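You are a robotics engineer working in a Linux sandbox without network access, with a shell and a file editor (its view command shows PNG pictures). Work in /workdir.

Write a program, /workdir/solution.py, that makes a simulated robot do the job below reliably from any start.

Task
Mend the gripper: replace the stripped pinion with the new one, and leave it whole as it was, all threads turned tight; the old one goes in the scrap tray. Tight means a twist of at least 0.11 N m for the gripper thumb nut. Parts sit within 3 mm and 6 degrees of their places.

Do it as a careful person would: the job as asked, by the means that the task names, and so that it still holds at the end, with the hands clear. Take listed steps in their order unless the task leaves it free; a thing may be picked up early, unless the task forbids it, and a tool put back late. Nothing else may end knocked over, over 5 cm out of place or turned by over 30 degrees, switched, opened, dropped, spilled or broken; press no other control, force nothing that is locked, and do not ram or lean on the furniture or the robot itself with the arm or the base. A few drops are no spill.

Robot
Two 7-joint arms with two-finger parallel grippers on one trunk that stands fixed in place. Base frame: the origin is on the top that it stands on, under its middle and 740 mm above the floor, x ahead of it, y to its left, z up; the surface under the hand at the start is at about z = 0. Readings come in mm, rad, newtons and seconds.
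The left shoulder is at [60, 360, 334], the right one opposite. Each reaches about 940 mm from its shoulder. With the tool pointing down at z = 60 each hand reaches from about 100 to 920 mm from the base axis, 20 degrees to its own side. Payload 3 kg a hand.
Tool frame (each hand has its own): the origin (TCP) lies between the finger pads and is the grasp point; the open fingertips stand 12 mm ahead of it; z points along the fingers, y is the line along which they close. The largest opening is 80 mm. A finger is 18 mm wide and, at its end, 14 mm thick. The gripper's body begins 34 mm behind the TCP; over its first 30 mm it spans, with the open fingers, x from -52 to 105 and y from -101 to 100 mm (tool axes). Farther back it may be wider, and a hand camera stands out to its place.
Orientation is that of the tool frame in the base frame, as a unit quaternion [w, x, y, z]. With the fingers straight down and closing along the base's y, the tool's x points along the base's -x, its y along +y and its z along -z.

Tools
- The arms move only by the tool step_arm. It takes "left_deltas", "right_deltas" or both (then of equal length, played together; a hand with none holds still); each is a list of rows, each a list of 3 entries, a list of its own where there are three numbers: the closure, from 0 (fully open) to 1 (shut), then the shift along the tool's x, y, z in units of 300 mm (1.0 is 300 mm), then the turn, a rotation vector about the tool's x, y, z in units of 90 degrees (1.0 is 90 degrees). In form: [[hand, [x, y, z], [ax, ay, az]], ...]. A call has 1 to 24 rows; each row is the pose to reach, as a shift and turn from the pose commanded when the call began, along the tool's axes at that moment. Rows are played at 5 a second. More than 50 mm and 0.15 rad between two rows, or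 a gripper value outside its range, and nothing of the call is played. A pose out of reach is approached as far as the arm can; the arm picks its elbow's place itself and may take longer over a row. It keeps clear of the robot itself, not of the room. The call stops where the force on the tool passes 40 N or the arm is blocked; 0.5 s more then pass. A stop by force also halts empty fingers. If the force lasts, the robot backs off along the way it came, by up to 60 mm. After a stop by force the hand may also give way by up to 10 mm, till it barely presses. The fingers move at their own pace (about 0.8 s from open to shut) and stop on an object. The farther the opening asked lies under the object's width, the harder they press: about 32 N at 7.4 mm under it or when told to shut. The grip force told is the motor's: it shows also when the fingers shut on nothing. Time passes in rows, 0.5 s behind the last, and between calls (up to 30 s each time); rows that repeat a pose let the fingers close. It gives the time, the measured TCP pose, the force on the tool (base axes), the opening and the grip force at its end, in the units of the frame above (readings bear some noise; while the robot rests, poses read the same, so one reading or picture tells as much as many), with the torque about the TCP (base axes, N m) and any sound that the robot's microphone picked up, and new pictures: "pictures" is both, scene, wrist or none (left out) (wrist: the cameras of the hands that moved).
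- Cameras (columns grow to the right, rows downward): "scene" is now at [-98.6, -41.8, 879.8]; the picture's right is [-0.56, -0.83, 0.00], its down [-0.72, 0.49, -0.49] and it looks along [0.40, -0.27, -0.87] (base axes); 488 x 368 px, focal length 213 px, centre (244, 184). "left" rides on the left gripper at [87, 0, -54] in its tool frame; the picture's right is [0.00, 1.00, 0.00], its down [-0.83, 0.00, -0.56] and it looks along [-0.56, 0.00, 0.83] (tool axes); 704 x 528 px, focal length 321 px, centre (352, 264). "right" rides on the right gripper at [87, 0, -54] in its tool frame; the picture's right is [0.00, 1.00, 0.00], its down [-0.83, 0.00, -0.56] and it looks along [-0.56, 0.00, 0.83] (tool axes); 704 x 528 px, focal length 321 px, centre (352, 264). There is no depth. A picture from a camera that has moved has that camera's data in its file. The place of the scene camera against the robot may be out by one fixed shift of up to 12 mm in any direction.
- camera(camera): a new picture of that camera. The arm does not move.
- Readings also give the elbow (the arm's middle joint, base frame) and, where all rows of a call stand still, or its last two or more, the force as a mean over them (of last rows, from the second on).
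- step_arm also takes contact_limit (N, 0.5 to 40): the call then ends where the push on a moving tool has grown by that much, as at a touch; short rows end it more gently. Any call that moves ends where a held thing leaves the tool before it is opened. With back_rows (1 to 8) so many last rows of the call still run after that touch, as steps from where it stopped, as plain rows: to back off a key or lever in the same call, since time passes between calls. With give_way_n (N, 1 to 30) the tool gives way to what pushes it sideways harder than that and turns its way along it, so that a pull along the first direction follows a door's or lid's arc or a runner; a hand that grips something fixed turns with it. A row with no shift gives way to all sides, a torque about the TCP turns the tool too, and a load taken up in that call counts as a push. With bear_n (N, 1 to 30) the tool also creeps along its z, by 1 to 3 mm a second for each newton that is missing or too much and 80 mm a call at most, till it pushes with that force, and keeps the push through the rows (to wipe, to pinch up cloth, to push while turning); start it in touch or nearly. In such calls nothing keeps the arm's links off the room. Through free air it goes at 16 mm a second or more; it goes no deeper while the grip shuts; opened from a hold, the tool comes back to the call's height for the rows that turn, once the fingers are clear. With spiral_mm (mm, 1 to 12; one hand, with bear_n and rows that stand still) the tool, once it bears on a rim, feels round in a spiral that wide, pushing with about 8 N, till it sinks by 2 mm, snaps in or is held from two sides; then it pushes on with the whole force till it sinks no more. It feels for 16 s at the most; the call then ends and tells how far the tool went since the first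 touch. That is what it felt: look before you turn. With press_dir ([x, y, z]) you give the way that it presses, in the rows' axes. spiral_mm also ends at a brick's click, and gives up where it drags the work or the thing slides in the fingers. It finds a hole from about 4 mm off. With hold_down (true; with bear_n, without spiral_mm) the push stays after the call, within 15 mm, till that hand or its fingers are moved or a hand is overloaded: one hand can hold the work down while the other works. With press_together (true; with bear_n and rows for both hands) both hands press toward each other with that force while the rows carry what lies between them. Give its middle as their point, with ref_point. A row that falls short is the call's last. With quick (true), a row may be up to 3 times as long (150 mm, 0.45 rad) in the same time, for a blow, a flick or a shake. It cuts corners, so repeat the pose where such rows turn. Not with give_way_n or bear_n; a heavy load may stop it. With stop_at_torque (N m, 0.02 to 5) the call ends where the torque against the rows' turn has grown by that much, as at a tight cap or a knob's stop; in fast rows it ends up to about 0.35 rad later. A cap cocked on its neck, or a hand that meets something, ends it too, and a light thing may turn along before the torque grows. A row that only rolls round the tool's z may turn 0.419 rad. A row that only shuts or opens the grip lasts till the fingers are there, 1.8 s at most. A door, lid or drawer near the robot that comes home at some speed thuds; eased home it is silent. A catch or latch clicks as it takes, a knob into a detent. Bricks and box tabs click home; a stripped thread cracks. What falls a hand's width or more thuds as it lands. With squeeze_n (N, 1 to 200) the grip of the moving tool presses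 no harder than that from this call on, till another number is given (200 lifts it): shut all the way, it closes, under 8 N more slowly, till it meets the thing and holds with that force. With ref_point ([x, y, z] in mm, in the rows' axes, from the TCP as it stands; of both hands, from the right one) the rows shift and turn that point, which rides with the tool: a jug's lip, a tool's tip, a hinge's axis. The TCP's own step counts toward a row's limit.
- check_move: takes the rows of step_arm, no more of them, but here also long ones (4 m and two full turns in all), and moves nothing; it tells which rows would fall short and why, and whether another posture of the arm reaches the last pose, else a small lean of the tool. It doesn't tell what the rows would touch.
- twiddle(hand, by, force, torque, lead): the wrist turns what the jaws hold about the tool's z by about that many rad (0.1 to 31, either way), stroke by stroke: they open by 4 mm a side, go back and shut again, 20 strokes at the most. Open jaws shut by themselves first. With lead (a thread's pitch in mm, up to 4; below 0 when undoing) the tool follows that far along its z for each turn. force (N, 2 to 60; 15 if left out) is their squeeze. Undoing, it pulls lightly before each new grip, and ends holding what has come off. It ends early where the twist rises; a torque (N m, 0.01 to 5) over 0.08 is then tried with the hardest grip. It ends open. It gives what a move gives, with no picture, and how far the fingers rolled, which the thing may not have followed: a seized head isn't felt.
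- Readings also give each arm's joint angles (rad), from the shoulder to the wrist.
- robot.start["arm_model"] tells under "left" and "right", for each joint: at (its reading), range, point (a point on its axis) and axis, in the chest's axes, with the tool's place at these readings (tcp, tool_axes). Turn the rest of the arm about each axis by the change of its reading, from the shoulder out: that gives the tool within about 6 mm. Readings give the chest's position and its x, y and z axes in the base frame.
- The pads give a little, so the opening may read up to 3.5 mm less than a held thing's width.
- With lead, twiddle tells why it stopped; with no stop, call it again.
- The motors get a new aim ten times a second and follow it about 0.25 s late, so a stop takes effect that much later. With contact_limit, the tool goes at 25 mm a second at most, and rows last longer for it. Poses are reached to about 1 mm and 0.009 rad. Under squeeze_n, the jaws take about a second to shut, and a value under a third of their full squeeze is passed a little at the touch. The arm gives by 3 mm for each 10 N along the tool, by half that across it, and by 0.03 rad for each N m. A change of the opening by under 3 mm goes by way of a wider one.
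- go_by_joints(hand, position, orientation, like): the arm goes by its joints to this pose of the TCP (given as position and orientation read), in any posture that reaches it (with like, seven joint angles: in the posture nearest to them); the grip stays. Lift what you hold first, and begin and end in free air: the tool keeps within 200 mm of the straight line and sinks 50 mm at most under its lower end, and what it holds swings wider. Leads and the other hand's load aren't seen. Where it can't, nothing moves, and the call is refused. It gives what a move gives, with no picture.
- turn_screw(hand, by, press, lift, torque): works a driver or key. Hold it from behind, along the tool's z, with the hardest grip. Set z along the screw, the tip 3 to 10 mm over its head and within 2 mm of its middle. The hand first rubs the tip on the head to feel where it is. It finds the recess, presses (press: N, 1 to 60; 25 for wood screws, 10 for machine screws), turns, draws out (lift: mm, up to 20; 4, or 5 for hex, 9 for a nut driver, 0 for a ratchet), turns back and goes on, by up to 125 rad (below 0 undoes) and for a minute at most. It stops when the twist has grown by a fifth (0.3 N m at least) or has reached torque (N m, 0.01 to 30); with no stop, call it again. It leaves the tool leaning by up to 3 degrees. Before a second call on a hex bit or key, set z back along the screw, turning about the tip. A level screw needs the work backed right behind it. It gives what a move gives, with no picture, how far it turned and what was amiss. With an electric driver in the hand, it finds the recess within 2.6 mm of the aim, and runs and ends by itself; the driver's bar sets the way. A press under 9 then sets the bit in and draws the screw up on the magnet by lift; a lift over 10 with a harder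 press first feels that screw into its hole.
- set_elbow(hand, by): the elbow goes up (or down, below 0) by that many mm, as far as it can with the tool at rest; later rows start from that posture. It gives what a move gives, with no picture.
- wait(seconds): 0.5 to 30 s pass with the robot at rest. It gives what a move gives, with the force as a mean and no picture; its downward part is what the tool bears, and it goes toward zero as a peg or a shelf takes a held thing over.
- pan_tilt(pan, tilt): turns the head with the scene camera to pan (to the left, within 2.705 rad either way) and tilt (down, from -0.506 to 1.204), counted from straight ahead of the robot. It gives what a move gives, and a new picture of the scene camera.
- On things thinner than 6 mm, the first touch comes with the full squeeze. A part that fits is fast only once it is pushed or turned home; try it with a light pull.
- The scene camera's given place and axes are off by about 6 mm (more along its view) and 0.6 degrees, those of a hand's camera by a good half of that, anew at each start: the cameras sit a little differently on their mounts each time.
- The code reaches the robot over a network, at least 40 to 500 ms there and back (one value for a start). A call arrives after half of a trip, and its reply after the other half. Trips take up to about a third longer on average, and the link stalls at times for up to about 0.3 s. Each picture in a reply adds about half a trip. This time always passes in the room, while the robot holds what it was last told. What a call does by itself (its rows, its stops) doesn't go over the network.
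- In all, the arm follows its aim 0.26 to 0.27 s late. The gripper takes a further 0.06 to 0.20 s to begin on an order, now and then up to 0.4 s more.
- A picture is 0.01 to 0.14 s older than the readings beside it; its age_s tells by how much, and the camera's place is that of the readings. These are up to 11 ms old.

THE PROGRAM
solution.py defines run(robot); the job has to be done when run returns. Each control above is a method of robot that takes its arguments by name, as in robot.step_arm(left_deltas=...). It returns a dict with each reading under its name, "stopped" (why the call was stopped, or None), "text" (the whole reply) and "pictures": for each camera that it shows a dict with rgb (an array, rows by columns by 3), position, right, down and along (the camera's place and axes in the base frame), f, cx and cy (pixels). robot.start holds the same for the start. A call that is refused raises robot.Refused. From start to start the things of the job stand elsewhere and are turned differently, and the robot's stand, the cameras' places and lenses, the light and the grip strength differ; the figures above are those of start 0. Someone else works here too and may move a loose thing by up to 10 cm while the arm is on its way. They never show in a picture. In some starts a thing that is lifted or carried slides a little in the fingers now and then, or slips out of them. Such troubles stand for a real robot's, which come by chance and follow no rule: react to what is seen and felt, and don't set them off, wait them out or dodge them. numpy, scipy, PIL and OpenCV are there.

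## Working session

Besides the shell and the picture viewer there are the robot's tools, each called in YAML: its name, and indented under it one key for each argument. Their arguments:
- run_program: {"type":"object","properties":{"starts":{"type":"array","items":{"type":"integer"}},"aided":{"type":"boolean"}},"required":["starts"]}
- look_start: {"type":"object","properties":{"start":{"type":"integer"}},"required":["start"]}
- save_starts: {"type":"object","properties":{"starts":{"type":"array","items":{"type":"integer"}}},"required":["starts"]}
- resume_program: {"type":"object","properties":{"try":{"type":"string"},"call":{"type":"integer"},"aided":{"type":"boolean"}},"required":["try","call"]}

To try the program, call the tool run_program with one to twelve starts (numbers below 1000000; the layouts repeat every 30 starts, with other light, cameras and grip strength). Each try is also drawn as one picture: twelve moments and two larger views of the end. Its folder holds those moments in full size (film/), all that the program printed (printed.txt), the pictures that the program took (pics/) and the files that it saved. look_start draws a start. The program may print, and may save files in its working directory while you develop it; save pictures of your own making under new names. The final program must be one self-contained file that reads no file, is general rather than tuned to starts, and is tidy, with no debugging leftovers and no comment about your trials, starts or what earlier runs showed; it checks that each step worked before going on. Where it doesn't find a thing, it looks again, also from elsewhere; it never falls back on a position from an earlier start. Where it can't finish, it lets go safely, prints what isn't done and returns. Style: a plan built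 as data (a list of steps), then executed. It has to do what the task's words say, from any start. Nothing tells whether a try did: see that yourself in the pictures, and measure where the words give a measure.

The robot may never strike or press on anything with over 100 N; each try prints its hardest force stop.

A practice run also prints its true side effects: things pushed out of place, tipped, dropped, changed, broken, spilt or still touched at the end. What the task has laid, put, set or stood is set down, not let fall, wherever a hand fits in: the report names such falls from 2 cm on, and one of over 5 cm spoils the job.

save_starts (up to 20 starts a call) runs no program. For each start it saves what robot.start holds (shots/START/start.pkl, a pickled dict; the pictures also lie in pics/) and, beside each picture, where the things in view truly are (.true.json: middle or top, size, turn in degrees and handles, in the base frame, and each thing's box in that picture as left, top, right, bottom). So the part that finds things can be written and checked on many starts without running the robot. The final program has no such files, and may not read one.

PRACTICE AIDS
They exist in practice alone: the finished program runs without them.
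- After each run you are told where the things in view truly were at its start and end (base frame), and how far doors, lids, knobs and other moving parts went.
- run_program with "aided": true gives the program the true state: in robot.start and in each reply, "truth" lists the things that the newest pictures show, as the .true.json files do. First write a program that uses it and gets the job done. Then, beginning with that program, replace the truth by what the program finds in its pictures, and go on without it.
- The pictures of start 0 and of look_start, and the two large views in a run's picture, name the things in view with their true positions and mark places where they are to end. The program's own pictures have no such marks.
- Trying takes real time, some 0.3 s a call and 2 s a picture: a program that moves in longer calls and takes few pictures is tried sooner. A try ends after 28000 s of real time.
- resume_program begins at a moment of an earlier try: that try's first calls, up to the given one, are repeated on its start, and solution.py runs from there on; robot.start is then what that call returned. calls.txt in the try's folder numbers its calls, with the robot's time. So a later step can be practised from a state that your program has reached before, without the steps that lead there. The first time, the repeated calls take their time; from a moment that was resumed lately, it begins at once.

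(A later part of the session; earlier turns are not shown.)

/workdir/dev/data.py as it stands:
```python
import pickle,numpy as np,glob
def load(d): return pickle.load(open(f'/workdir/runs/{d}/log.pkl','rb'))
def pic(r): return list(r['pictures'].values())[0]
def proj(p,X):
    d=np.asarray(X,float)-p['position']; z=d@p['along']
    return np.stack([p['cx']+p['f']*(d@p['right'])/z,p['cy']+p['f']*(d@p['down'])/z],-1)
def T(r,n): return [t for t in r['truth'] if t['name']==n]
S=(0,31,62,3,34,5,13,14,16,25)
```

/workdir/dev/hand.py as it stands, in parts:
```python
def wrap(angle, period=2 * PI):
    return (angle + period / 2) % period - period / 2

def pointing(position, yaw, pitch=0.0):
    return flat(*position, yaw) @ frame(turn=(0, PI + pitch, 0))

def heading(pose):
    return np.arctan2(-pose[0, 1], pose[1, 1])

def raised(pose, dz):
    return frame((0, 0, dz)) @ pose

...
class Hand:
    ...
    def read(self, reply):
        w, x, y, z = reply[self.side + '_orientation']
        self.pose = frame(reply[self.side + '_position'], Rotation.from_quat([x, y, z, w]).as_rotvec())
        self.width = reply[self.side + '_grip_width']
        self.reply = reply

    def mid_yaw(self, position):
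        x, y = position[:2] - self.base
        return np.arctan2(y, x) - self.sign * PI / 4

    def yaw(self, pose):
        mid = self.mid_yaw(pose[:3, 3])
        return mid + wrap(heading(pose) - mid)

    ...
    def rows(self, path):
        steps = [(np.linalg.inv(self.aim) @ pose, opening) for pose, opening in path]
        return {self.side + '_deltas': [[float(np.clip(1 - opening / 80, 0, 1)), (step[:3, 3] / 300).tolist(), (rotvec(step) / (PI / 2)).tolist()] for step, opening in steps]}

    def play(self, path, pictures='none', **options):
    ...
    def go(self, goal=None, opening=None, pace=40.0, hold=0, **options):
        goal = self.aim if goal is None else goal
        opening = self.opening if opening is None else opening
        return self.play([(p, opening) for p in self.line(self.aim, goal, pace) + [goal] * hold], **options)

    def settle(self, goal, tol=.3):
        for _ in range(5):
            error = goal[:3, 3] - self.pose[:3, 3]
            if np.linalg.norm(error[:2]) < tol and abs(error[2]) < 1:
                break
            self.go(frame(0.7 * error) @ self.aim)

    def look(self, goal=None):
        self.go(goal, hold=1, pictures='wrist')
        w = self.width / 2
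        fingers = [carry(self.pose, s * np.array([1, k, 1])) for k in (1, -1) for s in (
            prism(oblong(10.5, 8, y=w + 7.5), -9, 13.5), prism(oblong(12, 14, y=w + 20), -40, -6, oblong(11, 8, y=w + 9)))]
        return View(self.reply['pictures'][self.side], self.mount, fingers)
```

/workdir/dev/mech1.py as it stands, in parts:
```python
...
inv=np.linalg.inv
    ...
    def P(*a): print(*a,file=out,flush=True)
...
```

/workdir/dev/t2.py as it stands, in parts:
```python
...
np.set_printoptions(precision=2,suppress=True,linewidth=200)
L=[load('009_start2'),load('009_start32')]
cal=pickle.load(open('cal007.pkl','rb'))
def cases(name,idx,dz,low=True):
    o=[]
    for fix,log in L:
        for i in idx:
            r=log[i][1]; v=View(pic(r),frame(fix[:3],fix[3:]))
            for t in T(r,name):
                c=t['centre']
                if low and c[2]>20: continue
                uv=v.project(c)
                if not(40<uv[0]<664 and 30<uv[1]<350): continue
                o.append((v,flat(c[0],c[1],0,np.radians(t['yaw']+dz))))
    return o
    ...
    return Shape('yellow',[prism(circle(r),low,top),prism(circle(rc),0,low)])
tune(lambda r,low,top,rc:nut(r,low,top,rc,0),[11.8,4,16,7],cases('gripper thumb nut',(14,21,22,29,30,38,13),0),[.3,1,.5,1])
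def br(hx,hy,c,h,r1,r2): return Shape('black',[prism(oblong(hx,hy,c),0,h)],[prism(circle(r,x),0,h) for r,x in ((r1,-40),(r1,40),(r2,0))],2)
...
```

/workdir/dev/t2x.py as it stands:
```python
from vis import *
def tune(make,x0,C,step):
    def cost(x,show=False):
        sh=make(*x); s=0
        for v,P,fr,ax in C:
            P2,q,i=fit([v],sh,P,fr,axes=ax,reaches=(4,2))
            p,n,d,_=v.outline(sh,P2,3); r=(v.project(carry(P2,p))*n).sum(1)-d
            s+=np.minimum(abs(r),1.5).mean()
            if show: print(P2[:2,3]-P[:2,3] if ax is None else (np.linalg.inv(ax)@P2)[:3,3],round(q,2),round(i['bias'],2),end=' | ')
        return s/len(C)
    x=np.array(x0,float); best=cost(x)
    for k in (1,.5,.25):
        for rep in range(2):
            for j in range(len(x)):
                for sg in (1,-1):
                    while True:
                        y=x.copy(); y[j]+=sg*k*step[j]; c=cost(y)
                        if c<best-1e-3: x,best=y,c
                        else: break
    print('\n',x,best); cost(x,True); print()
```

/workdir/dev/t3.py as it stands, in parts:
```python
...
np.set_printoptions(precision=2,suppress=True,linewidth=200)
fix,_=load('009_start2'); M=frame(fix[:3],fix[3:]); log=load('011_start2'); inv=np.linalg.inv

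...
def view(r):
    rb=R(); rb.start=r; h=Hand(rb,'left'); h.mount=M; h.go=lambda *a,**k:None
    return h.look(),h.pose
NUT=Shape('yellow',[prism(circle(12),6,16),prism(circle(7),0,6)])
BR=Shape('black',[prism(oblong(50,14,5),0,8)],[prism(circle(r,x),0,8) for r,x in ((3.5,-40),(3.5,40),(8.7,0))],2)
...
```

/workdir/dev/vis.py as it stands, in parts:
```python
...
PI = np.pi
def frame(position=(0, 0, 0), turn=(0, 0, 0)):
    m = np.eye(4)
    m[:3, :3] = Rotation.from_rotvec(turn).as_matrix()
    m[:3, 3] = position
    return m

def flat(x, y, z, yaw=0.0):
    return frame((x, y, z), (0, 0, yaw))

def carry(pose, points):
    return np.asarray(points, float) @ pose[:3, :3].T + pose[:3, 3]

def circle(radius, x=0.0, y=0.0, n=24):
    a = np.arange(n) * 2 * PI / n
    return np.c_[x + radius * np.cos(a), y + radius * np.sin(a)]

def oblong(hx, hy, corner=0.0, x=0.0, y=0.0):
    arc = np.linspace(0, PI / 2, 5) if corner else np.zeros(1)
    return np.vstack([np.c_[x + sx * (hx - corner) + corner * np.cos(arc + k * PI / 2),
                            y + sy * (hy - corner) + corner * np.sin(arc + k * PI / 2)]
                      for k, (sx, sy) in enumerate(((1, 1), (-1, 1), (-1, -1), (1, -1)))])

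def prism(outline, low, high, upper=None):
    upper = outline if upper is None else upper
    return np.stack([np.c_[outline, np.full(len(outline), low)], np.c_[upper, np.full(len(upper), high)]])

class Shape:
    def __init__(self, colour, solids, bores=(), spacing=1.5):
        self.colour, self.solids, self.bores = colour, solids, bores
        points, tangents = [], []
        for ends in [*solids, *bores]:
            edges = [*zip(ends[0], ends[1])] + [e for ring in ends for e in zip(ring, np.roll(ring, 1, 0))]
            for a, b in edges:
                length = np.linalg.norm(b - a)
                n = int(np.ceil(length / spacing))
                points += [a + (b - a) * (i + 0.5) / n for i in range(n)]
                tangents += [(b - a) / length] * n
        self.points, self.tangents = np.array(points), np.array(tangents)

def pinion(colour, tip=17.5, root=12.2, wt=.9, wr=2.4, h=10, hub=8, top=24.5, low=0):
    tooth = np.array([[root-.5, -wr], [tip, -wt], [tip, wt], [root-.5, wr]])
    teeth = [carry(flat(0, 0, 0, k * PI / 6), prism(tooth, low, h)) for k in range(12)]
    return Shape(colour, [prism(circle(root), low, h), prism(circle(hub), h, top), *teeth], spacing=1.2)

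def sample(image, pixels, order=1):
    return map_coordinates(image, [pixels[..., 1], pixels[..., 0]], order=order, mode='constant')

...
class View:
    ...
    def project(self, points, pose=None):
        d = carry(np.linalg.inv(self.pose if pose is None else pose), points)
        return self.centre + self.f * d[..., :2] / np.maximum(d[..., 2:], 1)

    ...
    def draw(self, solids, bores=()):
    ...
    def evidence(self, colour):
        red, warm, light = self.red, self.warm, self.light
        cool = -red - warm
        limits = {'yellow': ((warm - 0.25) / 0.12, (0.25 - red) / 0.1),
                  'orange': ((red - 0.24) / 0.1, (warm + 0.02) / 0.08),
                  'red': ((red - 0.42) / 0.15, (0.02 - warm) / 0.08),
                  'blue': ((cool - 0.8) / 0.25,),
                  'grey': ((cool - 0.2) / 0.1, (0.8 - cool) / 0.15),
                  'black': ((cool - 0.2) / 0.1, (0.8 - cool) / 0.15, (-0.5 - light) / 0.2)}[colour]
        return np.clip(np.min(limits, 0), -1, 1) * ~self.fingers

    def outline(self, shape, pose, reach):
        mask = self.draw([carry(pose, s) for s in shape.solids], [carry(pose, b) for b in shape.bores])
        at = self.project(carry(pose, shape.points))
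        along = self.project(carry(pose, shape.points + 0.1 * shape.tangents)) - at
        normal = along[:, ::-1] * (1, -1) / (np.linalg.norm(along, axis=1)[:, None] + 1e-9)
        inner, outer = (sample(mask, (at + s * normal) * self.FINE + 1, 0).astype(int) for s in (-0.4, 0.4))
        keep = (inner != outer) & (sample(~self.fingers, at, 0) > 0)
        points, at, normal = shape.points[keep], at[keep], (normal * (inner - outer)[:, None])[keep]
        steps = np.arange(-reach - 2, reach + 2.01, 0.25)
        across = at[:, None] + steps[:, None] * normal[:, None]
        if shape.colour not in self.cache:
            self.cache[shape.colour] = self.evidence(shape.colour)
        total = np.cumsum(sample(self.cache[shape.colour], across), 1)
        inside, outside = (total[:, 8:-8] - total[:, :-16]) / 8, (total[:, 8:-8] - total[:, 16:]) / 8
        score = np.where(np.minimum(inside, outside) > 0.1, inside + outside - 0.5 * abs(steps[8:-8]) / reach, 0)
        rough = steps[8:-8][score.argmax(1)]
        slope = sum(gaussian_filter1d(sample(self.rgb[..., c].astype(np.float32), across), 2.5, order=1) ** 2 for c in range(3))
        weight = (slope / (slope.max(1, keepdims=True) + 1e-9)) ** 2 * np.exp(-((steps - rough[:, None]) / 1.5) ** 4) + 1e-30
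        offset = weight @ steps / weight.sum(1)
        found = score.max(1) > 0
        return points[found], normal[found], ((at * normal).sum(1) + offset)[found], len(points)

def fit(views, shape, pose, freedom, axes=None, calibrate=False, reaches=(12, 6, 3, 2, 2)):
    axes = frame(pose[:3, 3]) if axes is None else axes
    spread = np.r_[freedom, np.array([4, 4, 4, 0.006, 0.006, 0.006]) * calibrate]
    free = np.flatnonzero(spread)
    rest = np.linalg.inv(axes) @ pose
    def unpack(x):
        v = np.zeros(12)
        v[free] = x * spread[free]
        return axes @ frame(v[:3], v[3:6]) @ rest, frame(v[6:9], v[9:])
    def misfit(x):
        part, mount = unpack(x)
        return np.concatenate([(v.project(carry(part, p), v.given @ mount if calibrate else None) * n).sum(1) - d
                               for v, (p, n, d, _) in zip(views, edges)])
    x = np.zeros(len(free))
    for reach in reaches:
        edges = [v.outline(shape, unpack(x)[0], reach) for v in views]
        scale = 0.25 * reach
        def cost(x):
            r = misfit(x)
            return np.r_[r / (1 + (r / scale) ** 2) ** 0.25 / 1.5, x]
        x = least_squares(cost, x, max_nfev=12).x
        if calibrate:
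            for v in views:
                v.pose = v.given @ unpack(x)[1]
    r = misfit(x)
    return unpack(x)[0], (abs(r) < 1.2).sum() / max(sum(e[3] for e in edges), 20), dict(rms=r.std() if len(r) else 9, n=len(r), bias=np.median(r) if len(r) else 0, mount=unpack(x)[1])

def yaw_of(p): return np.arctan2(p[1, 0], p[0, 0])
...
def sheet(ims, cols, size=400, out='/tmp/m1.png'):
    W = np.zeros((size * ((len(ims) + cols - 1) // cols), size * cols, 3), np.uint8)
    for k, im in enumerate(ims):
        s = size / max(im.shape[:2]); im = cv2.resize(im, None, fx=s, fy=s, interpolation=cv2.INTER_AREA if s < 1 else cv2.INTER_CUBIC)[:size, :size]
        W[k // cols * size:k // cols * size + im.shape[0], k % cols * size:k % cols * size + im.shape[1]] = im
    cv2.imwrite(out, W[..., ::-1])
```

```bash
cd /workdir/dev; cat >> vis.py <<'E'
def dots(v, shape, pose, pad=12, k=6, reach=3):
    p,n,d,_=v.outline(shape,pose,reach); at=v.project(carry(pose,p)); e=at+n*(d-(at*n).sum(1))[:,None]
    al=v.project(carry(pose,shape.points)); lo=np.maximum(al.min(0)-pad,0).astype(int); hi=(al.max(0)+pad).astype(int)
    im=cv2.resize(np.uint8(255*(v.rgb[lo[1]:hi[1],lo[0]:hi[0]]/255.)**.6),None,fx=k,fy=k,interpolation=cv2.INTER_CUBIC)
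    im[cv2.resize(v.fingers[lo[1]:hi[1],lo[0]:hi[0]].astype(np.uint8),im.shape[1::-1])>0,2]+=40
    for a,b in zip(at,e):
        cv2.circle(im,tuple(np.int32((a-lo+.5)*k)),2,(0,255,255),-1); cv2.circle(im,tuple(np.int32((b-lo+.5)*k)),2,(255,0,255),-1)
    return im
E
cat > t5.py <<'E'
from t3 import *
V=[view(r) for t,r in log]
NEW=pinion('orange',17.3,11.9,.5,2.4,10,7.8,24.5,0)
ims=[]
for i in (0,3):
    v=V[i][0]; P,q,_=fit([v],NEW,flat(324,53.5,0,np.radians(74)),[3,3,0,0,0,.1]); ims.append(dots(v,NEW,P)); print(P[:3,3],q)
for i in (4,5):
    v,tool=V[i]; P,q,_=fit([v],NEW,tool@frame([-.7,0,25.7],np.radians([-136.61,-117.07,0.11])),[3,1,0,0,0,.1],axes=tool); ims.append(dots(v,NEW,P)); print((inv(tool)@P)[:3,3],q)
v,tool=V[17]; P,q,_=fit([v],BR,tool@frame([28,0,15.2],[0,PI,0]),[3,1,0,0,0,.03],axes=tool); ims.append(dots(v,BR,P,k=3)[:600])
v,tool=V[40]; P,q,_=fit([v],NUT,tool@frame([0,0,15.7],[0,PI,0]),[3,1,0,0,0,0],axes=tool); ims.append(dots(v,NUT,P)); print((inv(tool)@P)[:3,3],q)
sheet(ims,3,560)
E
python3 t5.py
```

```text
[323.38  53.25   0.  ] 0.6366559485530546
[324.1   53.65   0.  ] 0.7428571428571429
[-2.2  -0.03 25.7 ] 0.6888888888888889
[-2.89 -0.21 25.7 ] 0.6629213483146067
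[-0.39  0.39 15.7 ] 0.7454545454545455
```

View /tmp/m1.png

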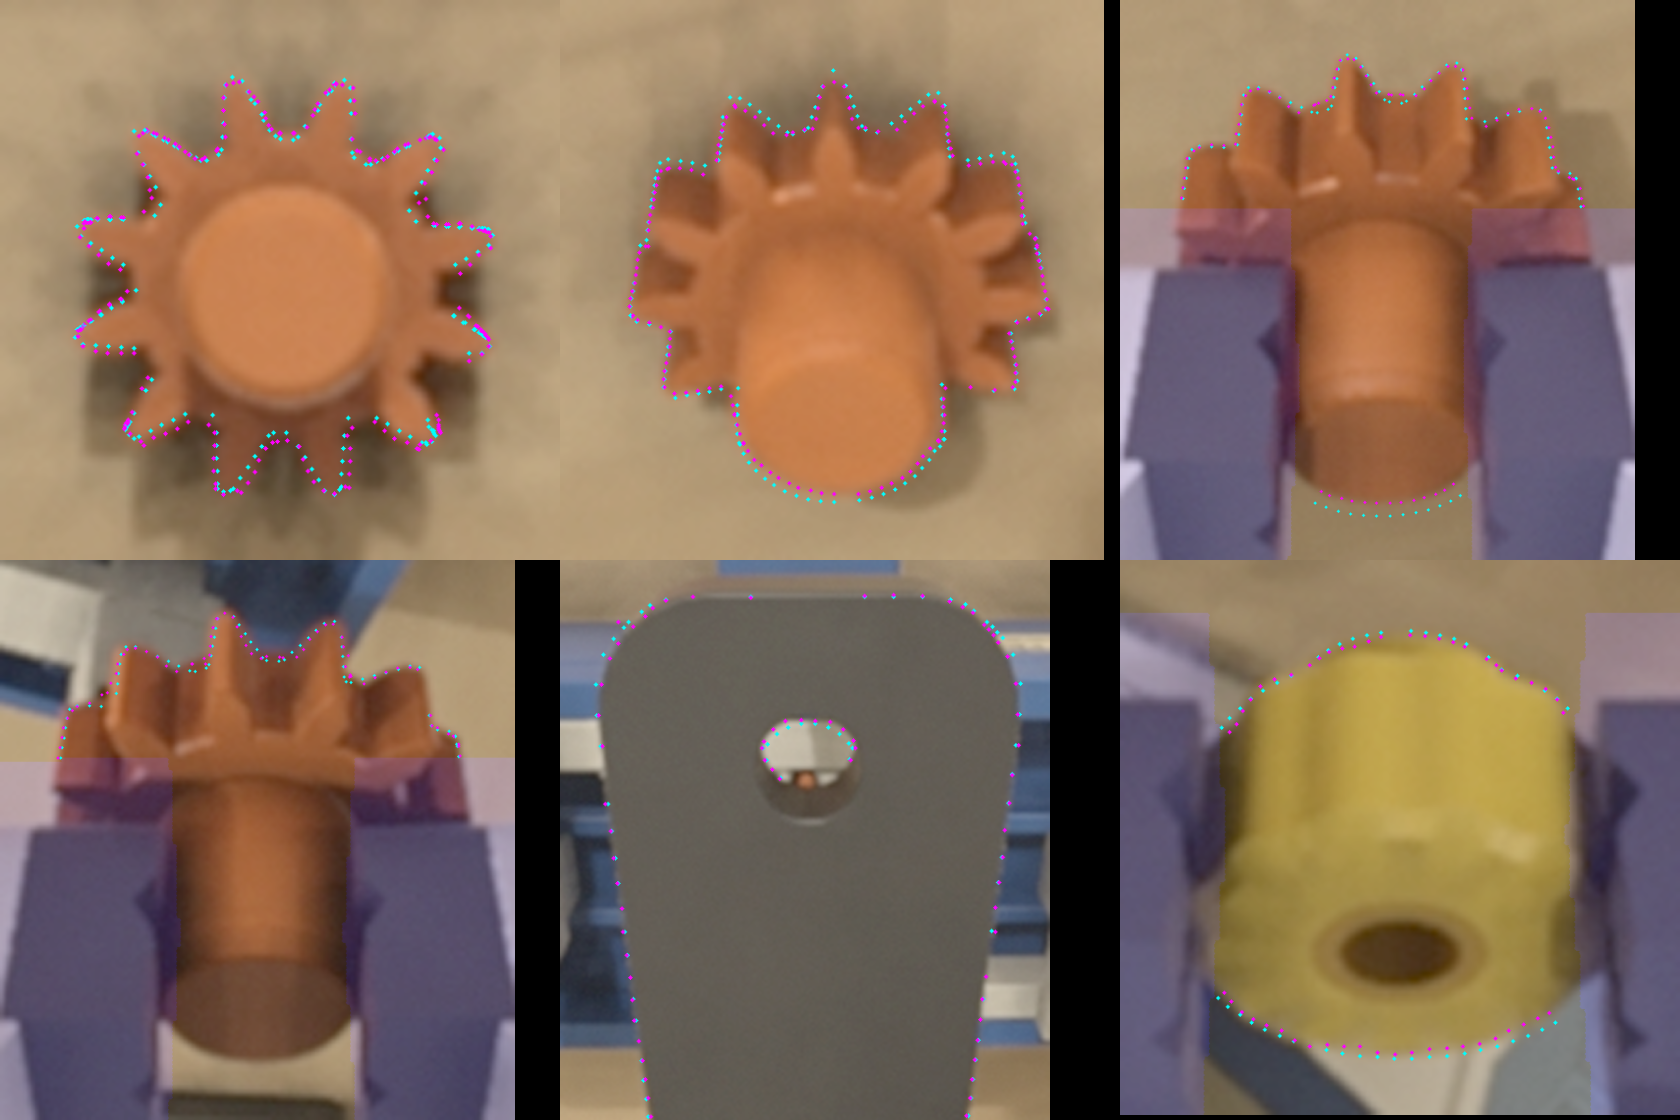

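```bash
cd /workdir/dev; sed -i 's/s+=np.minimum(abs(r),1.5).mean()/s+=(np.minimum(abs(r),1.5).sum()+1.2*(_-len(r)))\/_/' t2x.py
cat > t4.py <<'E'
from t3 import *
import t2x
exec(open('t2.py').read().split('def tune')[0].split("cal=pickle.load(open('cal007.pkl','rb'))")[1].replace("np.radians(t['yaw']+dz))))","np.radians(t['yaw']+dz)),[3,3,0,0,0,.1],None))").replace('fix,log in','fix,lg in').replace('log[i]','lg[i]'))
L=[load('009_start2'),load('009_start32')]
V=[view(r) for t,r in log]
def hand(i,h,fr): return (V[i][0],V[i][1]@h,fr,V[i][1])
def pin(tip,root,wt,wm,low,h,hub,top,ch):
    tooth=np.array([[root-.5,-wm-.2],[14.5,-wm],[tip,-wt],[tip,wt],[14.5,wm],[root-.5,wm+.2]])
    return Shape('orange',[prism(circle(root),low,h),prism(circle(hub),h,top-ch),prism(circle(hub),top-ch,top,circle(hub-ch))]+[carry(flat(0,0,0,k*PI/6),prism(tooth,low,h)) for k in range(12)],spacing=1.2)
t2x.tune(pin,[17.3,11.9,.5,1.7,1,10,8,24,1],[(V[i][0],flat(324,53.5,0,np.radians(74)),[3,3,0,0,0,.1],None) for i in range(4)]+[hand(i,frame([-.7,0,25.7],np.radians([-136.61,-117.07,0.11])),[3,1,0,0,0,.1]) for i in (4,5,6)]+cases('pinion',(15,30),0),[.3,.4,.3,.3,.5,1,.3,.5,.5])
t2x.tune(lambda r,low,top,rc,ch:Shape('yellow',[prism(circle(r),low,top-ch),prism(circle(r),top-ch,top,circle(r-ch)),prism(circle(rc),0,low)]),[11.8,6,16,6.5,.8],cases('gripper thumb nut',(14,21,29,38,13),0)+[hand(40,frame([0,0,15.7],[0,PI,0]),[3,1,0,0,0,0])]*3,[.3,1,.5,1,.3])
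E
time python3 t4.py
```

```text
 [17.3  13.1   0.65  1.85  1.    9.    7.92 24.12  1.12] 0.3892548756971327
[-0.39 -0.13] 0.85 -0.02 | [-0.46 -0.08] 0.88 0.06 | [0.19 0.68] 0.95 0.09 | [0.47 0.03] 0.96 0.1 | [-1.84  0.01 25.7 ] 0.96 -0.23 | [-2.41 -0.28 25.7 ] 0.94 -0.05 | [-2.57 -0.62 25.7 ] 0.88 -0.17 | [-0.38  0.64] 0.93 0.09 | [-0.63  0.68] 0.94 0.13 | [-0.15  0.71] 0.94 -0.04 | 

 [11.88  5.5  15.88  7.    0.72] 0.38895526266058106
[0.29 0.18] 1.0 0.01 | [ 0.33 -0.02] 0.96 -0.19 | [-0.13  0.21] 1.0 0.01 | [-0.11  0.42] 1.0 -0.04 | [-0.52  0.58] 1.0 -0.05 | [ 0.84 -0.67] 1.0 0.09 | [ 0.59 -0.55] 1.0 0.03 | [ 0.52 -0.82] 1.0 0.07 | [ 0.33 -0.77] 0.93 -0.09 | [ 0.36 -0.65] 1.0 0.02 | [ 0.2  -0.25] 1.0 -0.06 | [ 0.23 -0.29] 1.0 -0.09 | [ 0.31 -0.46] 0.98 0.2 | [ 0.21 -0.31] 0.99 0.12 | [-0.79  0.06 15.7 ] 0.97 -0.01 | [-0.79  0.06 15.7 ] 0.97 -0.01 | [-0.79  0.06 15.7 ] 0.97 -0.01 | 
real	0m36.784s
user	0m36.535s
sys	0m0.440s
```

```bash
cd /workdir/dev; cat > shapes.py <<'E'
TOOTH = np.array([[12.2, -2.05], [14.5, -1.85], [17.3, -0.65], [17.3, 0.65], [14.5, 1.85], [12.2, 2.05]])
GEAR = [prism(circle(12.8), 1, 9.5), prism(circle(7.9), 9.5, 23), prism(circle(7.9), 23, 24.1, circle(6.8)),
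        *(carry(flat(0, 0, 0, k * PI / 6), prism(TOOTH, 1, 9.5)) for k in range(12))]
NEW, OLD = Shape('orange', GEAR, spacing=1.2), Shape('grey', GEAR, spacing=1.2)
NUT = Shape('yellow', [prism(circle(7), 0, 5.5), prism(circle(11.85), 5.5, 15.2), prism(circle(11.85), 15.2, 15.9, circle(11.1))])
BRIDGE = Shape('black', [prism(oblong(50, 14, 6), 0.3, 7.7)], [prism(circle(r, x), 0.3, 7.7) for r, x in ((3.5, -40), (8.3, 0), (3.5, 40))], 2)
HOUSING = Shape('blue', [prism(oblong(69.6, 30.5), 0.2, 47), prism(oblong(11.6, 49.5), 0.2, 47)], spacing=3)
E
cat > t6.py <<'E'
from vis import *
from data import *
exec(open('shapes.py').read())
np.set_printoptions(precision=2,suppress=True,linewidth=200)
cal=pickle.load(open('cal007.pkl','rb'))
for s in S:
    log=load(f'007_start{s}'); c=np.array(cal[s]); 
    R=[r for t,r in log if t=='cal']
    if s==0: print([(pic(r)['position'].round(),np.round(pic(r)['along'],2)) for r in R])
    for idx in (range(6),(0,2,3,4)):
        V=[View(pic(R[i])) for i in idx]
        P,q,i=fit(V,HOUSING,flat(c[0]+3,c[1]-2,0,c[2]+.03),[10,10,0,0,0,.1],calibrate=True,reaches=(20,10,5,3,2))
        m=i['mount']; M=frame(c[3:6],c[6:])
        singles=np.array([fit([v],HOUSING,P,[10,10,0,0,0,.1],reaches=(3,2))[0][:2,3]-c[:2] for v in V])
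        print(s,P[:2,3]-c[:2],round(np.degrees(yaw_of(P)-c[2]),2),'mount',m[:3,3]-c[3:6],(Rotation.from_matrix(m[:3,:3]).as_rotvec()-c[6:])*1000,round(q,2),round(i['rms'],2),'single',abs(singles).max(0))
E
time python3 t6.py
```

```text
[(array([ 247., -244.,  264.]), array([ 0.47, -0.32, -0.83])), (array([ 338., -208.,  254.]), array([-0.12, -0.55, -0.83])), (array([ 338., -208.,  184.]), array([-0.12, -0.55, -0.83])), (array([ 248., -244.,  184.]), array([ 0.46, -0.32, -0.83])), (array([ 248., -342.,  184.]), array([ 0.46,  0.32, -0.83])), (array([ 249., -342.,  253.]), array([ 0.46,  0.32, -0.83]))]
0 [0.03 0.18] 0.0 mount [0.39 0.48 0.19] [ 2.99 -1.25 -0.22] 0.44 0.62 single [0.6  0.75]
0 [0.04 0.19] -0.02 mount [0.17 1.08 0.13] [ 6.18 -0.12  0.51] 0.5 0.62 single [0.37 0.39]
31 [-0.26  0.43] 0.32 mount [-0.21 -0.9  -0.35] [-1.3   2.17 -4.51] 0.51 0.74 single [0.6  1.03]
31 [-0.3   0.51] 0.35 mount [-0.14 -1.27 -0.43] [-2.92  1.98 -5.04] 0.5 0.68 single [0.37 1.01]
62 [ 0.23 -0.03] 0.05 mount [0.09 0.33 0.31] [ 0.97 -0.21 -0.6 ] 0.55 0.42 single [0.36 0.56]
62 [ 0.17 -0.05] 0.07 mount [0.32 0.22 0.29] [ 0.59 -1.63 -1.75] 0.58 0.38 single [0.27 0.51]
3 [-0.06 -0.31] -0.02 mount [ 0.03 -0.38 -0.21] [-0.31 -0.09  0.39] 0.5 0.59 single [0.14 0.59]
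3 [-0.15 -0.4 ] -0.04 mount [ 0.   -0.58 -0.33] [-0.96 -0.11  0.7 ] 0.53 0.59 single [0.19 0.56]
34 [-0.07 -0.4 ] 0.04 mount [ 0.25 -0.32 -0.05] [-0.05 -1.83 -1.11] 0.45 0.78 single [0.36 1.96]
34 [ 0.08 -0.08] -0.01 mount [0.01 0.58 0.23] [ 3.37 -0.39  0.05] 0.42 0.81 single [0.39 1.54]
5 [0.13 0.03] 0.13 mount [-0.19  0.41  0.45] [ 1.88  0.78 -2.14] 0.47 0.49 single [0.21 0.4 ]
5 [ 0.17 -0.09] 0.16 mount [-0.26  0.52  0.5 ] [ 2.38  0.86 -2.25] 0.49 0.43 single [0.24 0.24]
13 [ 0.14 -0.09] 0.29 mount [-1.05  0.8   0.16] [ 5.83  5.09 -3.83] 0.42 0.8 single [0.57 0.44]
13 [ 0.02 -0.17] 0.26 mount [-0.94  0.89  0.2 ] [ 6.37  4.77 -3.8 ] 0.43 0.63 single [0.37 0.29]
14 [ 0.15 -0.08] 0.08 mount [-0.06  0.54  0.37] [ 2.62  0.36 -1.07] 0.53 0.48 single [0.28 0.42]
14 [ 0.06 -0.03] 0.07 mount [0.04 0.72 0.34] [ 3.89 -0.19 -1.55] 0.57 0.45 single [0.14 0.34]
16 [ 0.03 -0.2 ] 0.04 mount [-0.01  0.21 -0.29] [ 2.03 -0.83  0.46] 0.47 0.63 single [0.17 0.66]
16 [-0.08 -0.21] -0.01 mount [-0.12  0.19 -0.33] [2.46 0.   1.32] 0.5 0.57 single [0.16 0.56]
25 [0.23 0.06] -0.06 mount [0.27 0.46 0.39] [ 1.75 -1.25  1.58] 0.51 0.4 single [0.37 0.33]
25 [0.35 0.2 ] -0.09 mount [0.21 0.87 0.51] [ 3.64 -0.46  1.9 ] 0.52 0.36 single [0.44 0.32]
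real	0m6.887s
user	0m6.802s
sys	0m0.208s
```

```bash
cd /workdir/dev; python3 - <<'E'
s=open('vis.py').read()
a=s.index('class Shape:'); b=s.index('def pinion(')
s=s[:a]+'''def along_edges(edges, spacing):
    points, tangents = [], []
    for a, b in edges:
        length = np.linalg.norm(b - a)
        n = int(np.ceil(length / spacing))
        points += [a + (b - a) * (i + 0.5) / n for i in range(n)]
        tangents += [(b - a) / length] * n
    return np.array(points), np.array(tangents)

def loop(ring):
    return list(zip(ring, np.roll(ring, 1, 0)))

class Shape:
    def __init__(self, colour, solids, bores=(), spacing=1.5, rims=()):
        self.colour, self.solids, self.bores = colour, solids, bores
        self.points, self.tangents = along_edges([e for low, high in [*solids, *bores] for e in [*zip(low, high), *loop(low), *loop(high)]], spacing)
        self.rims = along_edges(rims, spacing) if len(rims) else None

'''+s[b:]
a=s.index('    def outline(self'); b=s.index('def fit(')
s=s[:a]+'''    def outline(self, shape, pose, reach):
        on_rims = shape.rims is not None and reach <= 3
        points, tangents = shape.rims if on_rims else (shape.points, shape.tangents)
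        at = self.project(carry(pose, points))
        along = self.project(carry(pose, points + 0.1 * tangents)) - at
        normal = along[:, ::-1] * (1, -1) / (np.linalg.norm(along, axis=1)[:, None] + 1e-9)
        keep = sample(~self.fingers, at, 0) > 0
        if not on_rims:
            mask = self.draw([carry(pose, s) for s in shape.solids], [carry(pose, b) for b in shape.bores])
            inner, outer = (sample(mask, (at + s * normal) * self.FINE + 1, 0).astype(int) for s in (-0.4, 0.4))
            keep &= inner != outer
            normal *= (inner - outer)[:, None]
        points, at, normal = points[keep], at[keep], normal[keep]
        steps = np.arange(-reach - 2, reach + 2.01, 0.25)
        across = at[:, None] + steps[:, None] * normal[:, None]
        if shape.colour not in self.cache:
            self.cache[shape.colour] = self.evidence(shape.colour)
        evidence = sample(self.cache[shape.colour], across)
        slope = sum(gaussian_filter1d(sample(self.rgb[..., c].astype(np.float32), across), 2.5, order=1) ** 2 for c in range(3))
        if on_rims:
            peak = (slope[:, 8:-8] >= slope[:, 7:-9]) & (slope[:, 8:-8] > slope[:, 9:-7]) & (slope[:, 8:-8] > 1)
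            score = peak * slope[:, 8:-8] ** 0.5 * np.exp(-(steps[8:-8] / reach) ** 2) * (evidence.max(1, keepdims=True) > 0)
        else:
            total = np.cumsum(evidence, 1)
            inside, outside = (total[:, 8:-8] - total[:, :-16]) / 8, (total[:, 8:-8] - total[:, 16:]) / 8
            score = np.where(np.minimum(inside, outside) > 0.1, inside + outside + 0.5 - 0.5 * abs(steps[8:-8]) / reach, 0)
        rough = steps[8:-8][score.argmax(1)]
        weight = slope ** 2 * np.exp(-((steps - rough[:, None]) / (0.8 if on_rims else 1.5)) ** 4) + 1e-30
        offset = weight @ steps / weight.sum(1)
        found = score.max(1) > 0
        return points[found], normal[found], ((at * normal).sum(1) + offset)[found], len(points)

'''+s[b:]
open('vis.py','w').write(s)
E
cat >> shapes.py <<'E'
def ring(outline,z): return loop(np.c_[outline,np.full(len(outline),z)])
HOUSING = Shape('blue', HOUSING.solids, spacing=3, rims=[*ring(oblong(69.8,30.6),47),*ring(oblong(66,25.4),47)])
NUTS = Shape('yellow', [carry(flat(0,y,55),s) for y in (-40,40) for s in NUT.solids], rims=[e for y in (-40,40) for e in ring(circle(4.85,y=y),71)])
NUTS0 = Shape('yellow', NUTS.solids)
E
cat > t6.py <<'E'
from vis import *
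from data import *
exec(open('shapes.py').read())
np.set_printoptions(precision=2,suppress=True,linewidth=200)
cal=pickle.load(open('cal007.pkl','rb'))
for s in S:
    log=load(f'007_start{s}'); c=np.array(cal[s]); 
    R=[r for t,r in log if t=='cal']
    for sh,idx in ((NUTS,range(6)),(NUTS0,range(6)),(HOUSING,range(6))):
        V=[View(pic(R[i])) for i in idx]
        P,q,i=fit(V,sh,flat(c[0]+2,c[1]-1,0,c[2]+.03),[10,10,0,0,0,.1],calibrate=True,reaches=(20,10,5,3,2,2))
        m=i['mount']; M=frame(c[3:6],c[6:])
        singles=[fit([v],HOUSING,P@flat(1,-1,0,.02),[10,10,0,0,0,.1],reaches=(10,5,3,2,2)) for v in V]
        e=np.array([np.r_[x[0][:2,3]-P[:2,3],np.degrees(yaw_of(x[0])-yaw_of(P))] for x in singles])
        print(s,P[:2,3]-c[:2],round(np.degrees(yaw_of(P)-c[2]),2),'mount',m[:3,3]-c[3:6],(Rotation.from_matrix(m[:3,:3]).as_rotvec()-c[6:])*1000,round(q,2),round(i['rms'],2),'single',abs(e).max(0),round(min(x[1] for x in singles),2))
E
time python3 t6.py
```

```text
0 [0.02 0.04] -0.06 mount [ 0.02 -0.04  0.12] [-0.1   0.07  0.72] 0.88 0.62 single [4.36 3.15 0.14] 0.43
0 [-0.06 -0.04] 0.03 mount [ 0.01  0.23 -0.02] [ 0.38 -0.35  0.49] 0.97 0.52 single [4.44 2.86 0.1 ] 0.43
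0 [-0.04 -0.04] 0.05 mount [0.02 0.27 0.34] [ 1.26 -0.28  0.41] 0.68 0.52 single [4.38 3.04 0.07] 0.43
31 [ 0.01 -0.03] 0.28 mount [-0.32 -0.1   0.01] [-0.74  2.22 -4.74] 0.93 0.43 single [1.8  3.21 0.13] 0.53
31 [0.02 0.02] 0.27 mount [-0.23  0.34 -0.32] [ 0.43  1.81 -4.53] 0.97 0.51 single [1.77 3.38 0.15] 0.53
31 [0.01 0.03] 0.33 mount [-0.25  0.03  0.21] [ 0.08  1.9  -4.43] 0.69 0.57 single [1.81 3.34 0.06] 0.55
62 [0.01 0.02] 0.03 mount [0.02 0.04 0.03] [ 0.34 -0.04 -0.63] 0.87 0.51 single [1.05 3.7  0.15] 0.57
62 [-0.02  0.09] 0.09 mount [ 0.09  0.31 -0.27] [ 0.77 -0.13 -0.47] 0.98 0.49 single [0.97 3.82 0.08] 0.55
62 [0.1  0.03] 0.11 mount [ 0.08  0.11 -0.01] [ 0.09 -0.49 -0.67] 0.7 0.47 single [1.2  3.8  0.07] 0.57
3 [0.02 0.  ] -0.03 mount [ 0.07 -0.03  0.04] [-0.25 -0.47  0.46] 0.95 0.43 single [0.82 3.97 0.09] 0.62
3 [-0.05  0.01] -0.09 mount [ 0.11  0.3  -0.34] [ 0.59 -0.57  0.68] 0.98 0.49 single [0.76 3.94 0.08] 0.62
3 [-0.02 -0.02] -0.07 mount [-0.03 -0.    0.08] [0.11 0.38 1.07] 0.69 0.49 single [0.9  3.95 0.06] 0.62
34 [ 0.02 -0.01] 0.02 mount [ 0.1  -0.07 -0.11] [-0.67 -0.44 -0.  ] 0.94 0.53 single [0.3  3.99 0.08] 0.51
34 [-0.05  0.01] 0.0 mount [ 0.31  0.3  -0.55] [ 0.41 -1.16 -0.59] 0.95 0.55 single [0.36 3.99 0.13] 0.5
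34 [0.13 0.  ] 0.06 mount [-0.11  0.43  0.05] [1.4  0.09 0.34] 0.69 0.54 single [0.42 4.04 0.07] 0.51
5 [0.02 0.01] 0.13 mount [-0.19 -0.02 -0.02] [-0.14  1.26 -1.75] 0.98 0.36 single [0.18 1.71 0.11] 0.52
5 [0.01 0.04] 0.12 mount [-0.12  0.33 -0.37] [ 0.56  0.8  -1.76] 0.97 0.49 single [0.22 0.35 0.14] 0.62
5 [0.04 0.03] 0.1 mount [-0.13 -0.1   0.17] [-0.67  0.83 -2.03] 0.68 0.49 single [0.14 0.22 0.07] 0.62
13 [-0.09 -0.16] 0.26 mount [-0.59  0.19 -0.1 ] [ 1.83  3.39 -4.17] 0.86 0.49 single [2.85 4.11 0.09] 0.4
13 [-0.06 -0.18] 0.22 mount [-0.44  0.13 -0.38] [ 0.15  1.99 -4.1 ] 0.95 0.52 single [3.12 4.38 0.09] 0.4
13 [-0.14 -0.23] 0.28 mount [-0.46 -0.16 -0.07] [ 0.25  2.42 -4.55] 0.68 0.51 single [2.83 4.29 0.06] 0.4
14 [0.01 0.  ] 0.06 mount [-0.21  0.16  0.04] [ 0.91  1.29 -0.53] 0.99 0.3 single [0.56 3.7  0.17] 0.53
14 [-0.02 -0.07] 0.08 mount [-0.11  0.34 -0.15] [ 0.59  0.28 -0.94] 0.99 0.48 single [0.66 3.77 0.14] 0.54
14 [0.09 0.02] 0.11 mount [-0.03  0.26  0.1 ] [ 0.89  0.35 -0.89] 0.68 0.55 single [0.65 3.85 0.12] 0.53
16 [-0.04  0.05] -0.03 mount [0.12 0.41 0.09] [ 3.08 -0.56  0.82] 0.77 0.54 single [1.12 3.49 0.1 ] 0.6
16 [ 0.01 -0.02] -0.04 mount [ 0.15  0.21 -0.3 ] [ 0.11 -1.03  0.33] 0.98 0.48 single [1.08 3.88 0.08] 0.59
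16 [0.01 0.  ] -0.04 mount [-0.   -0.04 -0.21] [-0.14 -0.33  0.67] 0.69 0.46 single [1.08 3.71 0.08] 0.6
25 [0.02 0.02] -0.11 mount [ 0.07 -0.02  0.03] [-0.23 -0.4   1.74] 0.91 0.39 single [0.55 3.76 0.12] 0.53
25 [-0.    0.01] -0.01 mount [ 0.25  0.35 -0.08] [ 0.84 -1.32  0.77] 0.97 0.5 single [0.58 3.9  0.11] 0.52
25 [0.1  0.08] -0.07 mount [ 0.34 -0.04  0.03] [-0.74 -1.53  1.26] 0.67 0.52 single [0.57 3.9  0.08] 0.54
real	0m17.378s
user	0m24.735s
sys	0m0.292s
```

```bash
cd /workdir/dev; python3 - <<'E'
s=open('vis.py').read()
s=s.replace("'blue': ((cool - 0.8) / 0.25,),","'blue': ((cool - np.clip(cool, 0.3, 0.8)) / 0.2,),")
open('vis.py','w').write(s)
E
cat > t6.py <<'E'
from vis import *
from data import *
exec(open('shapes.py').read())
np.set_printoptions(precision=2,suppress=True,linewidth=200)
cal=pickle.load(open('cal007.pkl','rb')); ims=[]
rng=np.random.default_rng(0)
for s in S:
    log=load(f'007_start{s}'); c=np.array(cal[s]); 
    R=[r for t,r in log if t=='cal']
    V=[View(pic(R[i])) for i in range(6)]
    P,q,i=fit(V,HOUSING,flat(c[0]+2,c[1]-3,0,c[2]+.05),[10,10,0,0,0,.1],calibrate=True,reaches=(20,10,5,3,2,2))
    m=i['mount']
    singles=[fit([v],HOUSING,P@flat(*rng.uniform(-10,10,2),0,rng.uniform(-.2,.2)),[10,10,0,0,0,.2],reaches=(40,25,12,6,4,3,2,2)) for v in V for k in range(3)]
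    e=np.array([np.r_[x[0][:2,3]-P[:2,3],np.degrees(yaw_of(x[0])-yaw_of(P))] for x in singles])
    print(s,P[:2,3]-c[:2],round(np.degrees(yaw_of(P)-c[2]),2),'mount',m[:3,3]-c[3:6],round(q,2),round(i['rms'],2),'single',abs(e).max(1),round(min(x[1] for x in singles),2))
    if s in (0,13,16):
        for v in V[1:5]: ims.append(dots(v,HOUSING,P,k=2,reach=10))
sheet(ims,4)
E
time python3 t6.py
```

```text
0 [-0.04 -0.04] 0.05 mount [0.02 0.27 0.34] 0.68 0.53 single [0.11 0.1  0.11 0.14 0.14 0.14 0.06 0.07 0.07 0.05 0.05 0.05 0.05 0.06 0.04 0.06 0.06 0.07] 0.62
31 [0.01 0.03] 0.33 mount [-0.25  0.04  0.21] 0.7 0.57 single [0.1  0.1  0.1  0.12 0.12 0.12 0.1  0.1  0.1  0.32 0.32 0.32 0.16 0.16 0.16 0.07 0.08 0.07] 0.65
62 [0.1  0.03] 0.12 mount [ 0.08  0.11 -0.01] 0.7 0.48 single [0.12 0.12 0.11 0.08 0.08 0.08 0.03 0.04 0.03 0.03 0.03 0.03 0.05 0.06 0.05 0.16 0.16 0.16] 0.62
3 [-0.01 -0.02] -0.06 mount [-0.04  0.    0.09] 0.7 0.5 single [0.12 0.12 0.13 0.09 0.1  0.09 0.09 0.09 0.09 0.14 0.14 0.14 0.08 0.08 0.08 0.3  0.3  0.3 ] 0.64
34 [0.13 0.  ] 0.06 mount [-0.1   0.42  0.05] 0.7 0.55 single [0.1  0.1  0.1  0.26 0.25 0.25 0.09 0.09 0.09 0.18 0.18 0.18 0.37 0.38 0.37 0.13 0.13 0.13] 0.64
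5 [0.04 0.03] 0.1 mount [-0.14 -0.11  0.17] 0.68 0.5 single [0.12 0.12 0.12 0.04 0.04 0.04 0.09 0.08 0.09 0.22 0.22 0.22 0.13 0.13 0.13 0.13 0.14 0.13] 0.62
13 [-0.14 -0.23] 0.29 mount [-0.46 -0.17 -0.07] 0.68 0.51 single [0.15 0.15 0.15 0.12 0.12 0.13 0.15 0.15 0.15 0.04 0.04 0.04 0.09 0.09 0.09 0.13 0.13 0.13] 0.54
14 [0.09 0.02] 0.11 mount [-0.03  0.27  0.11] 0.68 0.56 single [0.16 0.16 0.16 0.07 0.07 0.07 0.22 0.22 0.22 0.09 0.09 0.09 0.12 0.12 0.12 0.24 0.25 0.24] 0.61
16 [0.01 0.01] -0.04 mount [-0.01 -0.05 -0.21] 0.7 0.47 single [0.08 0.08 0.08 0.07 0.07 0.06 0.08 0.07 0.07 0.08 0.08 0.08 0.09 0.09 0.09 0.06 0.06 0.05] 0.64
25 [0.1  0.08] -0.06 mount [ 0.33 -0.04  0.03] 0.67 0.53 single [0.12 0.12 0.12 0.11 0.11 0.11 0.03 0.03 0.03 0.34 0.34 0.34 0.09 0.09 0.09 0.08 0.08 0.08] 0.6
real	0m14.652s
user	0m16.458s
sys	0m0.176s
```

```bash
cd /workdir/dev; cat > mech2.py <<'E'

import pickle
inv=np.linalg.inv
def run(robot):
    out=open('out.txt','w'); log=[]
    def P(*a): print(*a,file=out,flush=True)
    np.set_printoptions(precision=2,suppress=True,linewidth=200)
    L,R=Hand(robot,'left'),Hand(robot,'right')
    h=[t for t in robot.start['truth'] if t['name']=='gripper housing'][0]; c=np.array(h['centre']); H=flat(c[0],c[1],0,np.radians(h['yaw']))
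    for A in (L,R): g=A.aim.copy(); g[2,3]=400; A.go(g)
    A,B=L,R
    def park(az,r,z):
        a0=np.arctan2(*(B.aim[:2,3]-B.base)[::-1]); r0=np.linalg.norm(B.aim[:2,3]-B.base); z0=B.aim[2,3]; a1=np.radians(az)*B.sign; y0=B.yaw(B.aim)-a0
        n=int(max(abs(a1-a0)*max(r,r0)+abs(r-r0)+abs(z-z0),abs(y0)*300+abs(a1-a0)*300)/40)+1
        B.play([(pointing([*(B.base+(r0+(r-r0)*t)*np.array([np.cos(a0+(a1-a0)*t),np.sin(a0+(a1-a0)*t)])),z0+(z-z0)*t],a0+(a1-a0)*t+y0*(1-t)),80) for t in np.arange(1,n+1)/n])
    if np.linalg.norm(c[:2]-R.base)<260:
        A.go(pointing([330,20,400],-.8)); A.go(pointing([330,20,135],-.8),31)
        for cand in ((0,330,750),(-25,330,750),(-50,330,750),(0,470,430),(60,600,430),(100,650,430),(129,650,430),(129,400,750),(145,650,430)):
            park(*cand); P(cand,B.pose[:3,3],B.reply['right_joint angles'],B.reply['stopped'])
            for k in (-1,0,1):
                n=carry(H,[0,40*k,71]); mid=A.mid_yaw(n); s=''
                for dy in np.arange(-2.4,2.5,.4):
                    g=pointing(n,mid+dy); m=pointing(n+[0,0,64],mid+dy/2)
                    t=robot.check_move(**A.rows([(m,31),(raised(g,64),31),(g,31)]))['text']
                    s+='o' if 'every row is in reach' in t else t.split('row ')[1][0]
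                P('  ',n[:2].round(),round(np.linalg.norm(n[:2]-R.base)),s,t[:150] if cand[0]==0 and k==0 else '')
        return
    park(30,470,430)
    var={309:0,333:1,305:2,319:3,291:4,308:5,285:6,248:7}[int(c[0])]
    press,ask,span,bear=((12,19,2.4,0),(25,16,2.4,0),(25,16,2.4,1),(25,16,3.6,0),(25,16,1.6,0),(32,15,2.4,0),(25,16,3.6,1),(18,17,2.4,0))[var]
    P('variant',press,ask,span,bear)
    mid=A.mid_yaw(c)+.5
    A.go(pointing([c[0],c[1],400],mid))
    V=[A.look(pointing([c[0]+dx,c[1],z],mid+dy)) for dy,z,dx in ((0,210,-60),(-1.2,190,0),(-1.2,130,0),(0,130,0),(1.2,130,0))]
    H,q,i=fit(V,HOUSING,H,[10,10,0,0,0,.1],calibrate=True,reaches=(20,10,5,3,2,2)); A.mount=i['mount']; H0=H
    def st(tag): r=A.reply; P(tag,r['left_position'],r.get('left_mean force',r['left_wrist_force']),r['left_ft_torque'][2],r['left_grip_width'],r['left_grip_force'],(r['stopped'] or '')[30:60],r['time_s'],[l for l in r['text'].split('\n') if 'sound' in l or 'crack' in l] or '')
    def refit(tag):
        nonlocal H
        A.go(raised(A.aim,130-A.aim[2,3])); v=A.look(pointing([*H[:2,3],130],mid)); log.append((tag,A.reply)); pickle.dump((A.mount,log),open('log.pkl','wb'))
        H2,q,i=fit([v],HOUSING,H,[10,10,0,0,0,.2],reaches=(40,25,12,6,4,3,2,2)); P('WALK',tag,H2[:2,3]-H[:2,3],round(np.degrees(wrap(heading(H2)-heading(H))),1),round(q,2),[(t['yaw'],t['foot_top_z']) for t in A.reply['truth'] if 'nut' in t['name']]); H=H2
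    k=-1 if carry(H,[0,-40,0])[0]<carry(H,[0,40,0])[0] else 1
    def strokes(sign,total,top):
        xy=carry(H,[0,40*k,0])[:2]; y0=mid-sign*span/2
        at=lambda yaw,z: pointing([*xy,z],yaw)
        A.go(at(y0,130),31); A.go(at(y0,top+2)); A.settle(at(y0,top+2)); xy=A.aim[:2,3].copy(); dz=A.aim[2,3]-A.pose[2,3]; n=int(np.ceil(span/.41))
        for j in range(int(round(total/span))):
            z=top+2+dz; up=sign*span/2/PI; d=0 if bear else press*.3
            path=[(at(y0,z),ask)]+[(at(y0,z-d),ask)]*(1+bear)+[(at(y0+sign*span*(i+1)/n,z-d+up*(i+1)/n),ask) for i in range(n)]
            back=[(at(y0+sign*span,z+up),ask),(at(y0+sign*span,z+up),31)]+[(at(y0+sign*span*(n-i-1)/n,z+up),31) for i in range(n)]
            top+=up
            if j==1: A.play(path,**({'bear_n':press} if bear else {})); st('  mid'); A.play(back)
            else: A.play(path+back,**({'bear_n':press} if bear else {}))
            if j in (0,2) or A.reply['stopped']: st('  end')
        return top
    top=strokes(1,14.4,71); refit('undo')
    top=strokes(-1,10.8 if span!=2.4 else 12 ,top); refit('do')
    xy=carry(H,[0,40*k,0])[:2]; at=lambda yaw,z: pointing([*xy,z],yaw)
    A.go(at(mid+1,130),31); A.go(at(mid+1,73.5)); A.settle(at(mid+1,73.5)); xy=A.aim[:2,3].copy(); z=A.aim[2,3]; d=press*.3
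    for j in range(4):
        A.play([(at(mid+1,z),ask),(at(mid+1,z-d),ask),(at(mid+1,z-d),ask)]); st('pressed')
        stop=A.play([(at(mid+1-.08*(i+1),z-d),ask) for i in range(24)],stop_at_torque=.12); st('turned'); y=A.yaw(A.pose); P('   angle',round(mid+1-y,3))
        if stop: break
        A.play([(at(y,z),ask),(at(y,z),31)]); A.go(at(mid+1,z))
    A.go(at(y,z-d),hold=2); st('again')
    for j in range(12):
        A.go(at(y-.04*(j+1),z-d),hold=1); tq=[A.reply['left_ft_torque'][2]]+[robot.wait(seconds=.5)['left_ft_torque'][2] for _ in range(3)]
        r=robot.camera(camera='left') if j%3==2 else None
        P('  more',round(y-A.yaw(A.pose),3),round(np.mean(tq),3),round(np.std(tq),3),A.reply['left_wrist_force'],A.pose[2,3],[(t['name'][-7:],t['yaw']) for t in r['truth'] if 'nut' in t['name'] or 'hous' in t['name']] if r else '',[l for l in A.reply['text'].split('\n') if 'sound' in l or 'crack' in l] or '')
    A.go(raised(A.aim,d)); A.go(opening=31); refit('tight')
E
cat > b.sh <<'E'
#!/bin/bash
# build an experiment: b.sh file
cd /workdir/dev; (sed '/^def yaw_of/,$d' vis.py; cat shapes.py hand.py $1) > ../solution.py; cd ..; python3 -c "import solution"
E
chmod +x b.sh; ./b.sh mech2.py
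```

```text
(no output)
```

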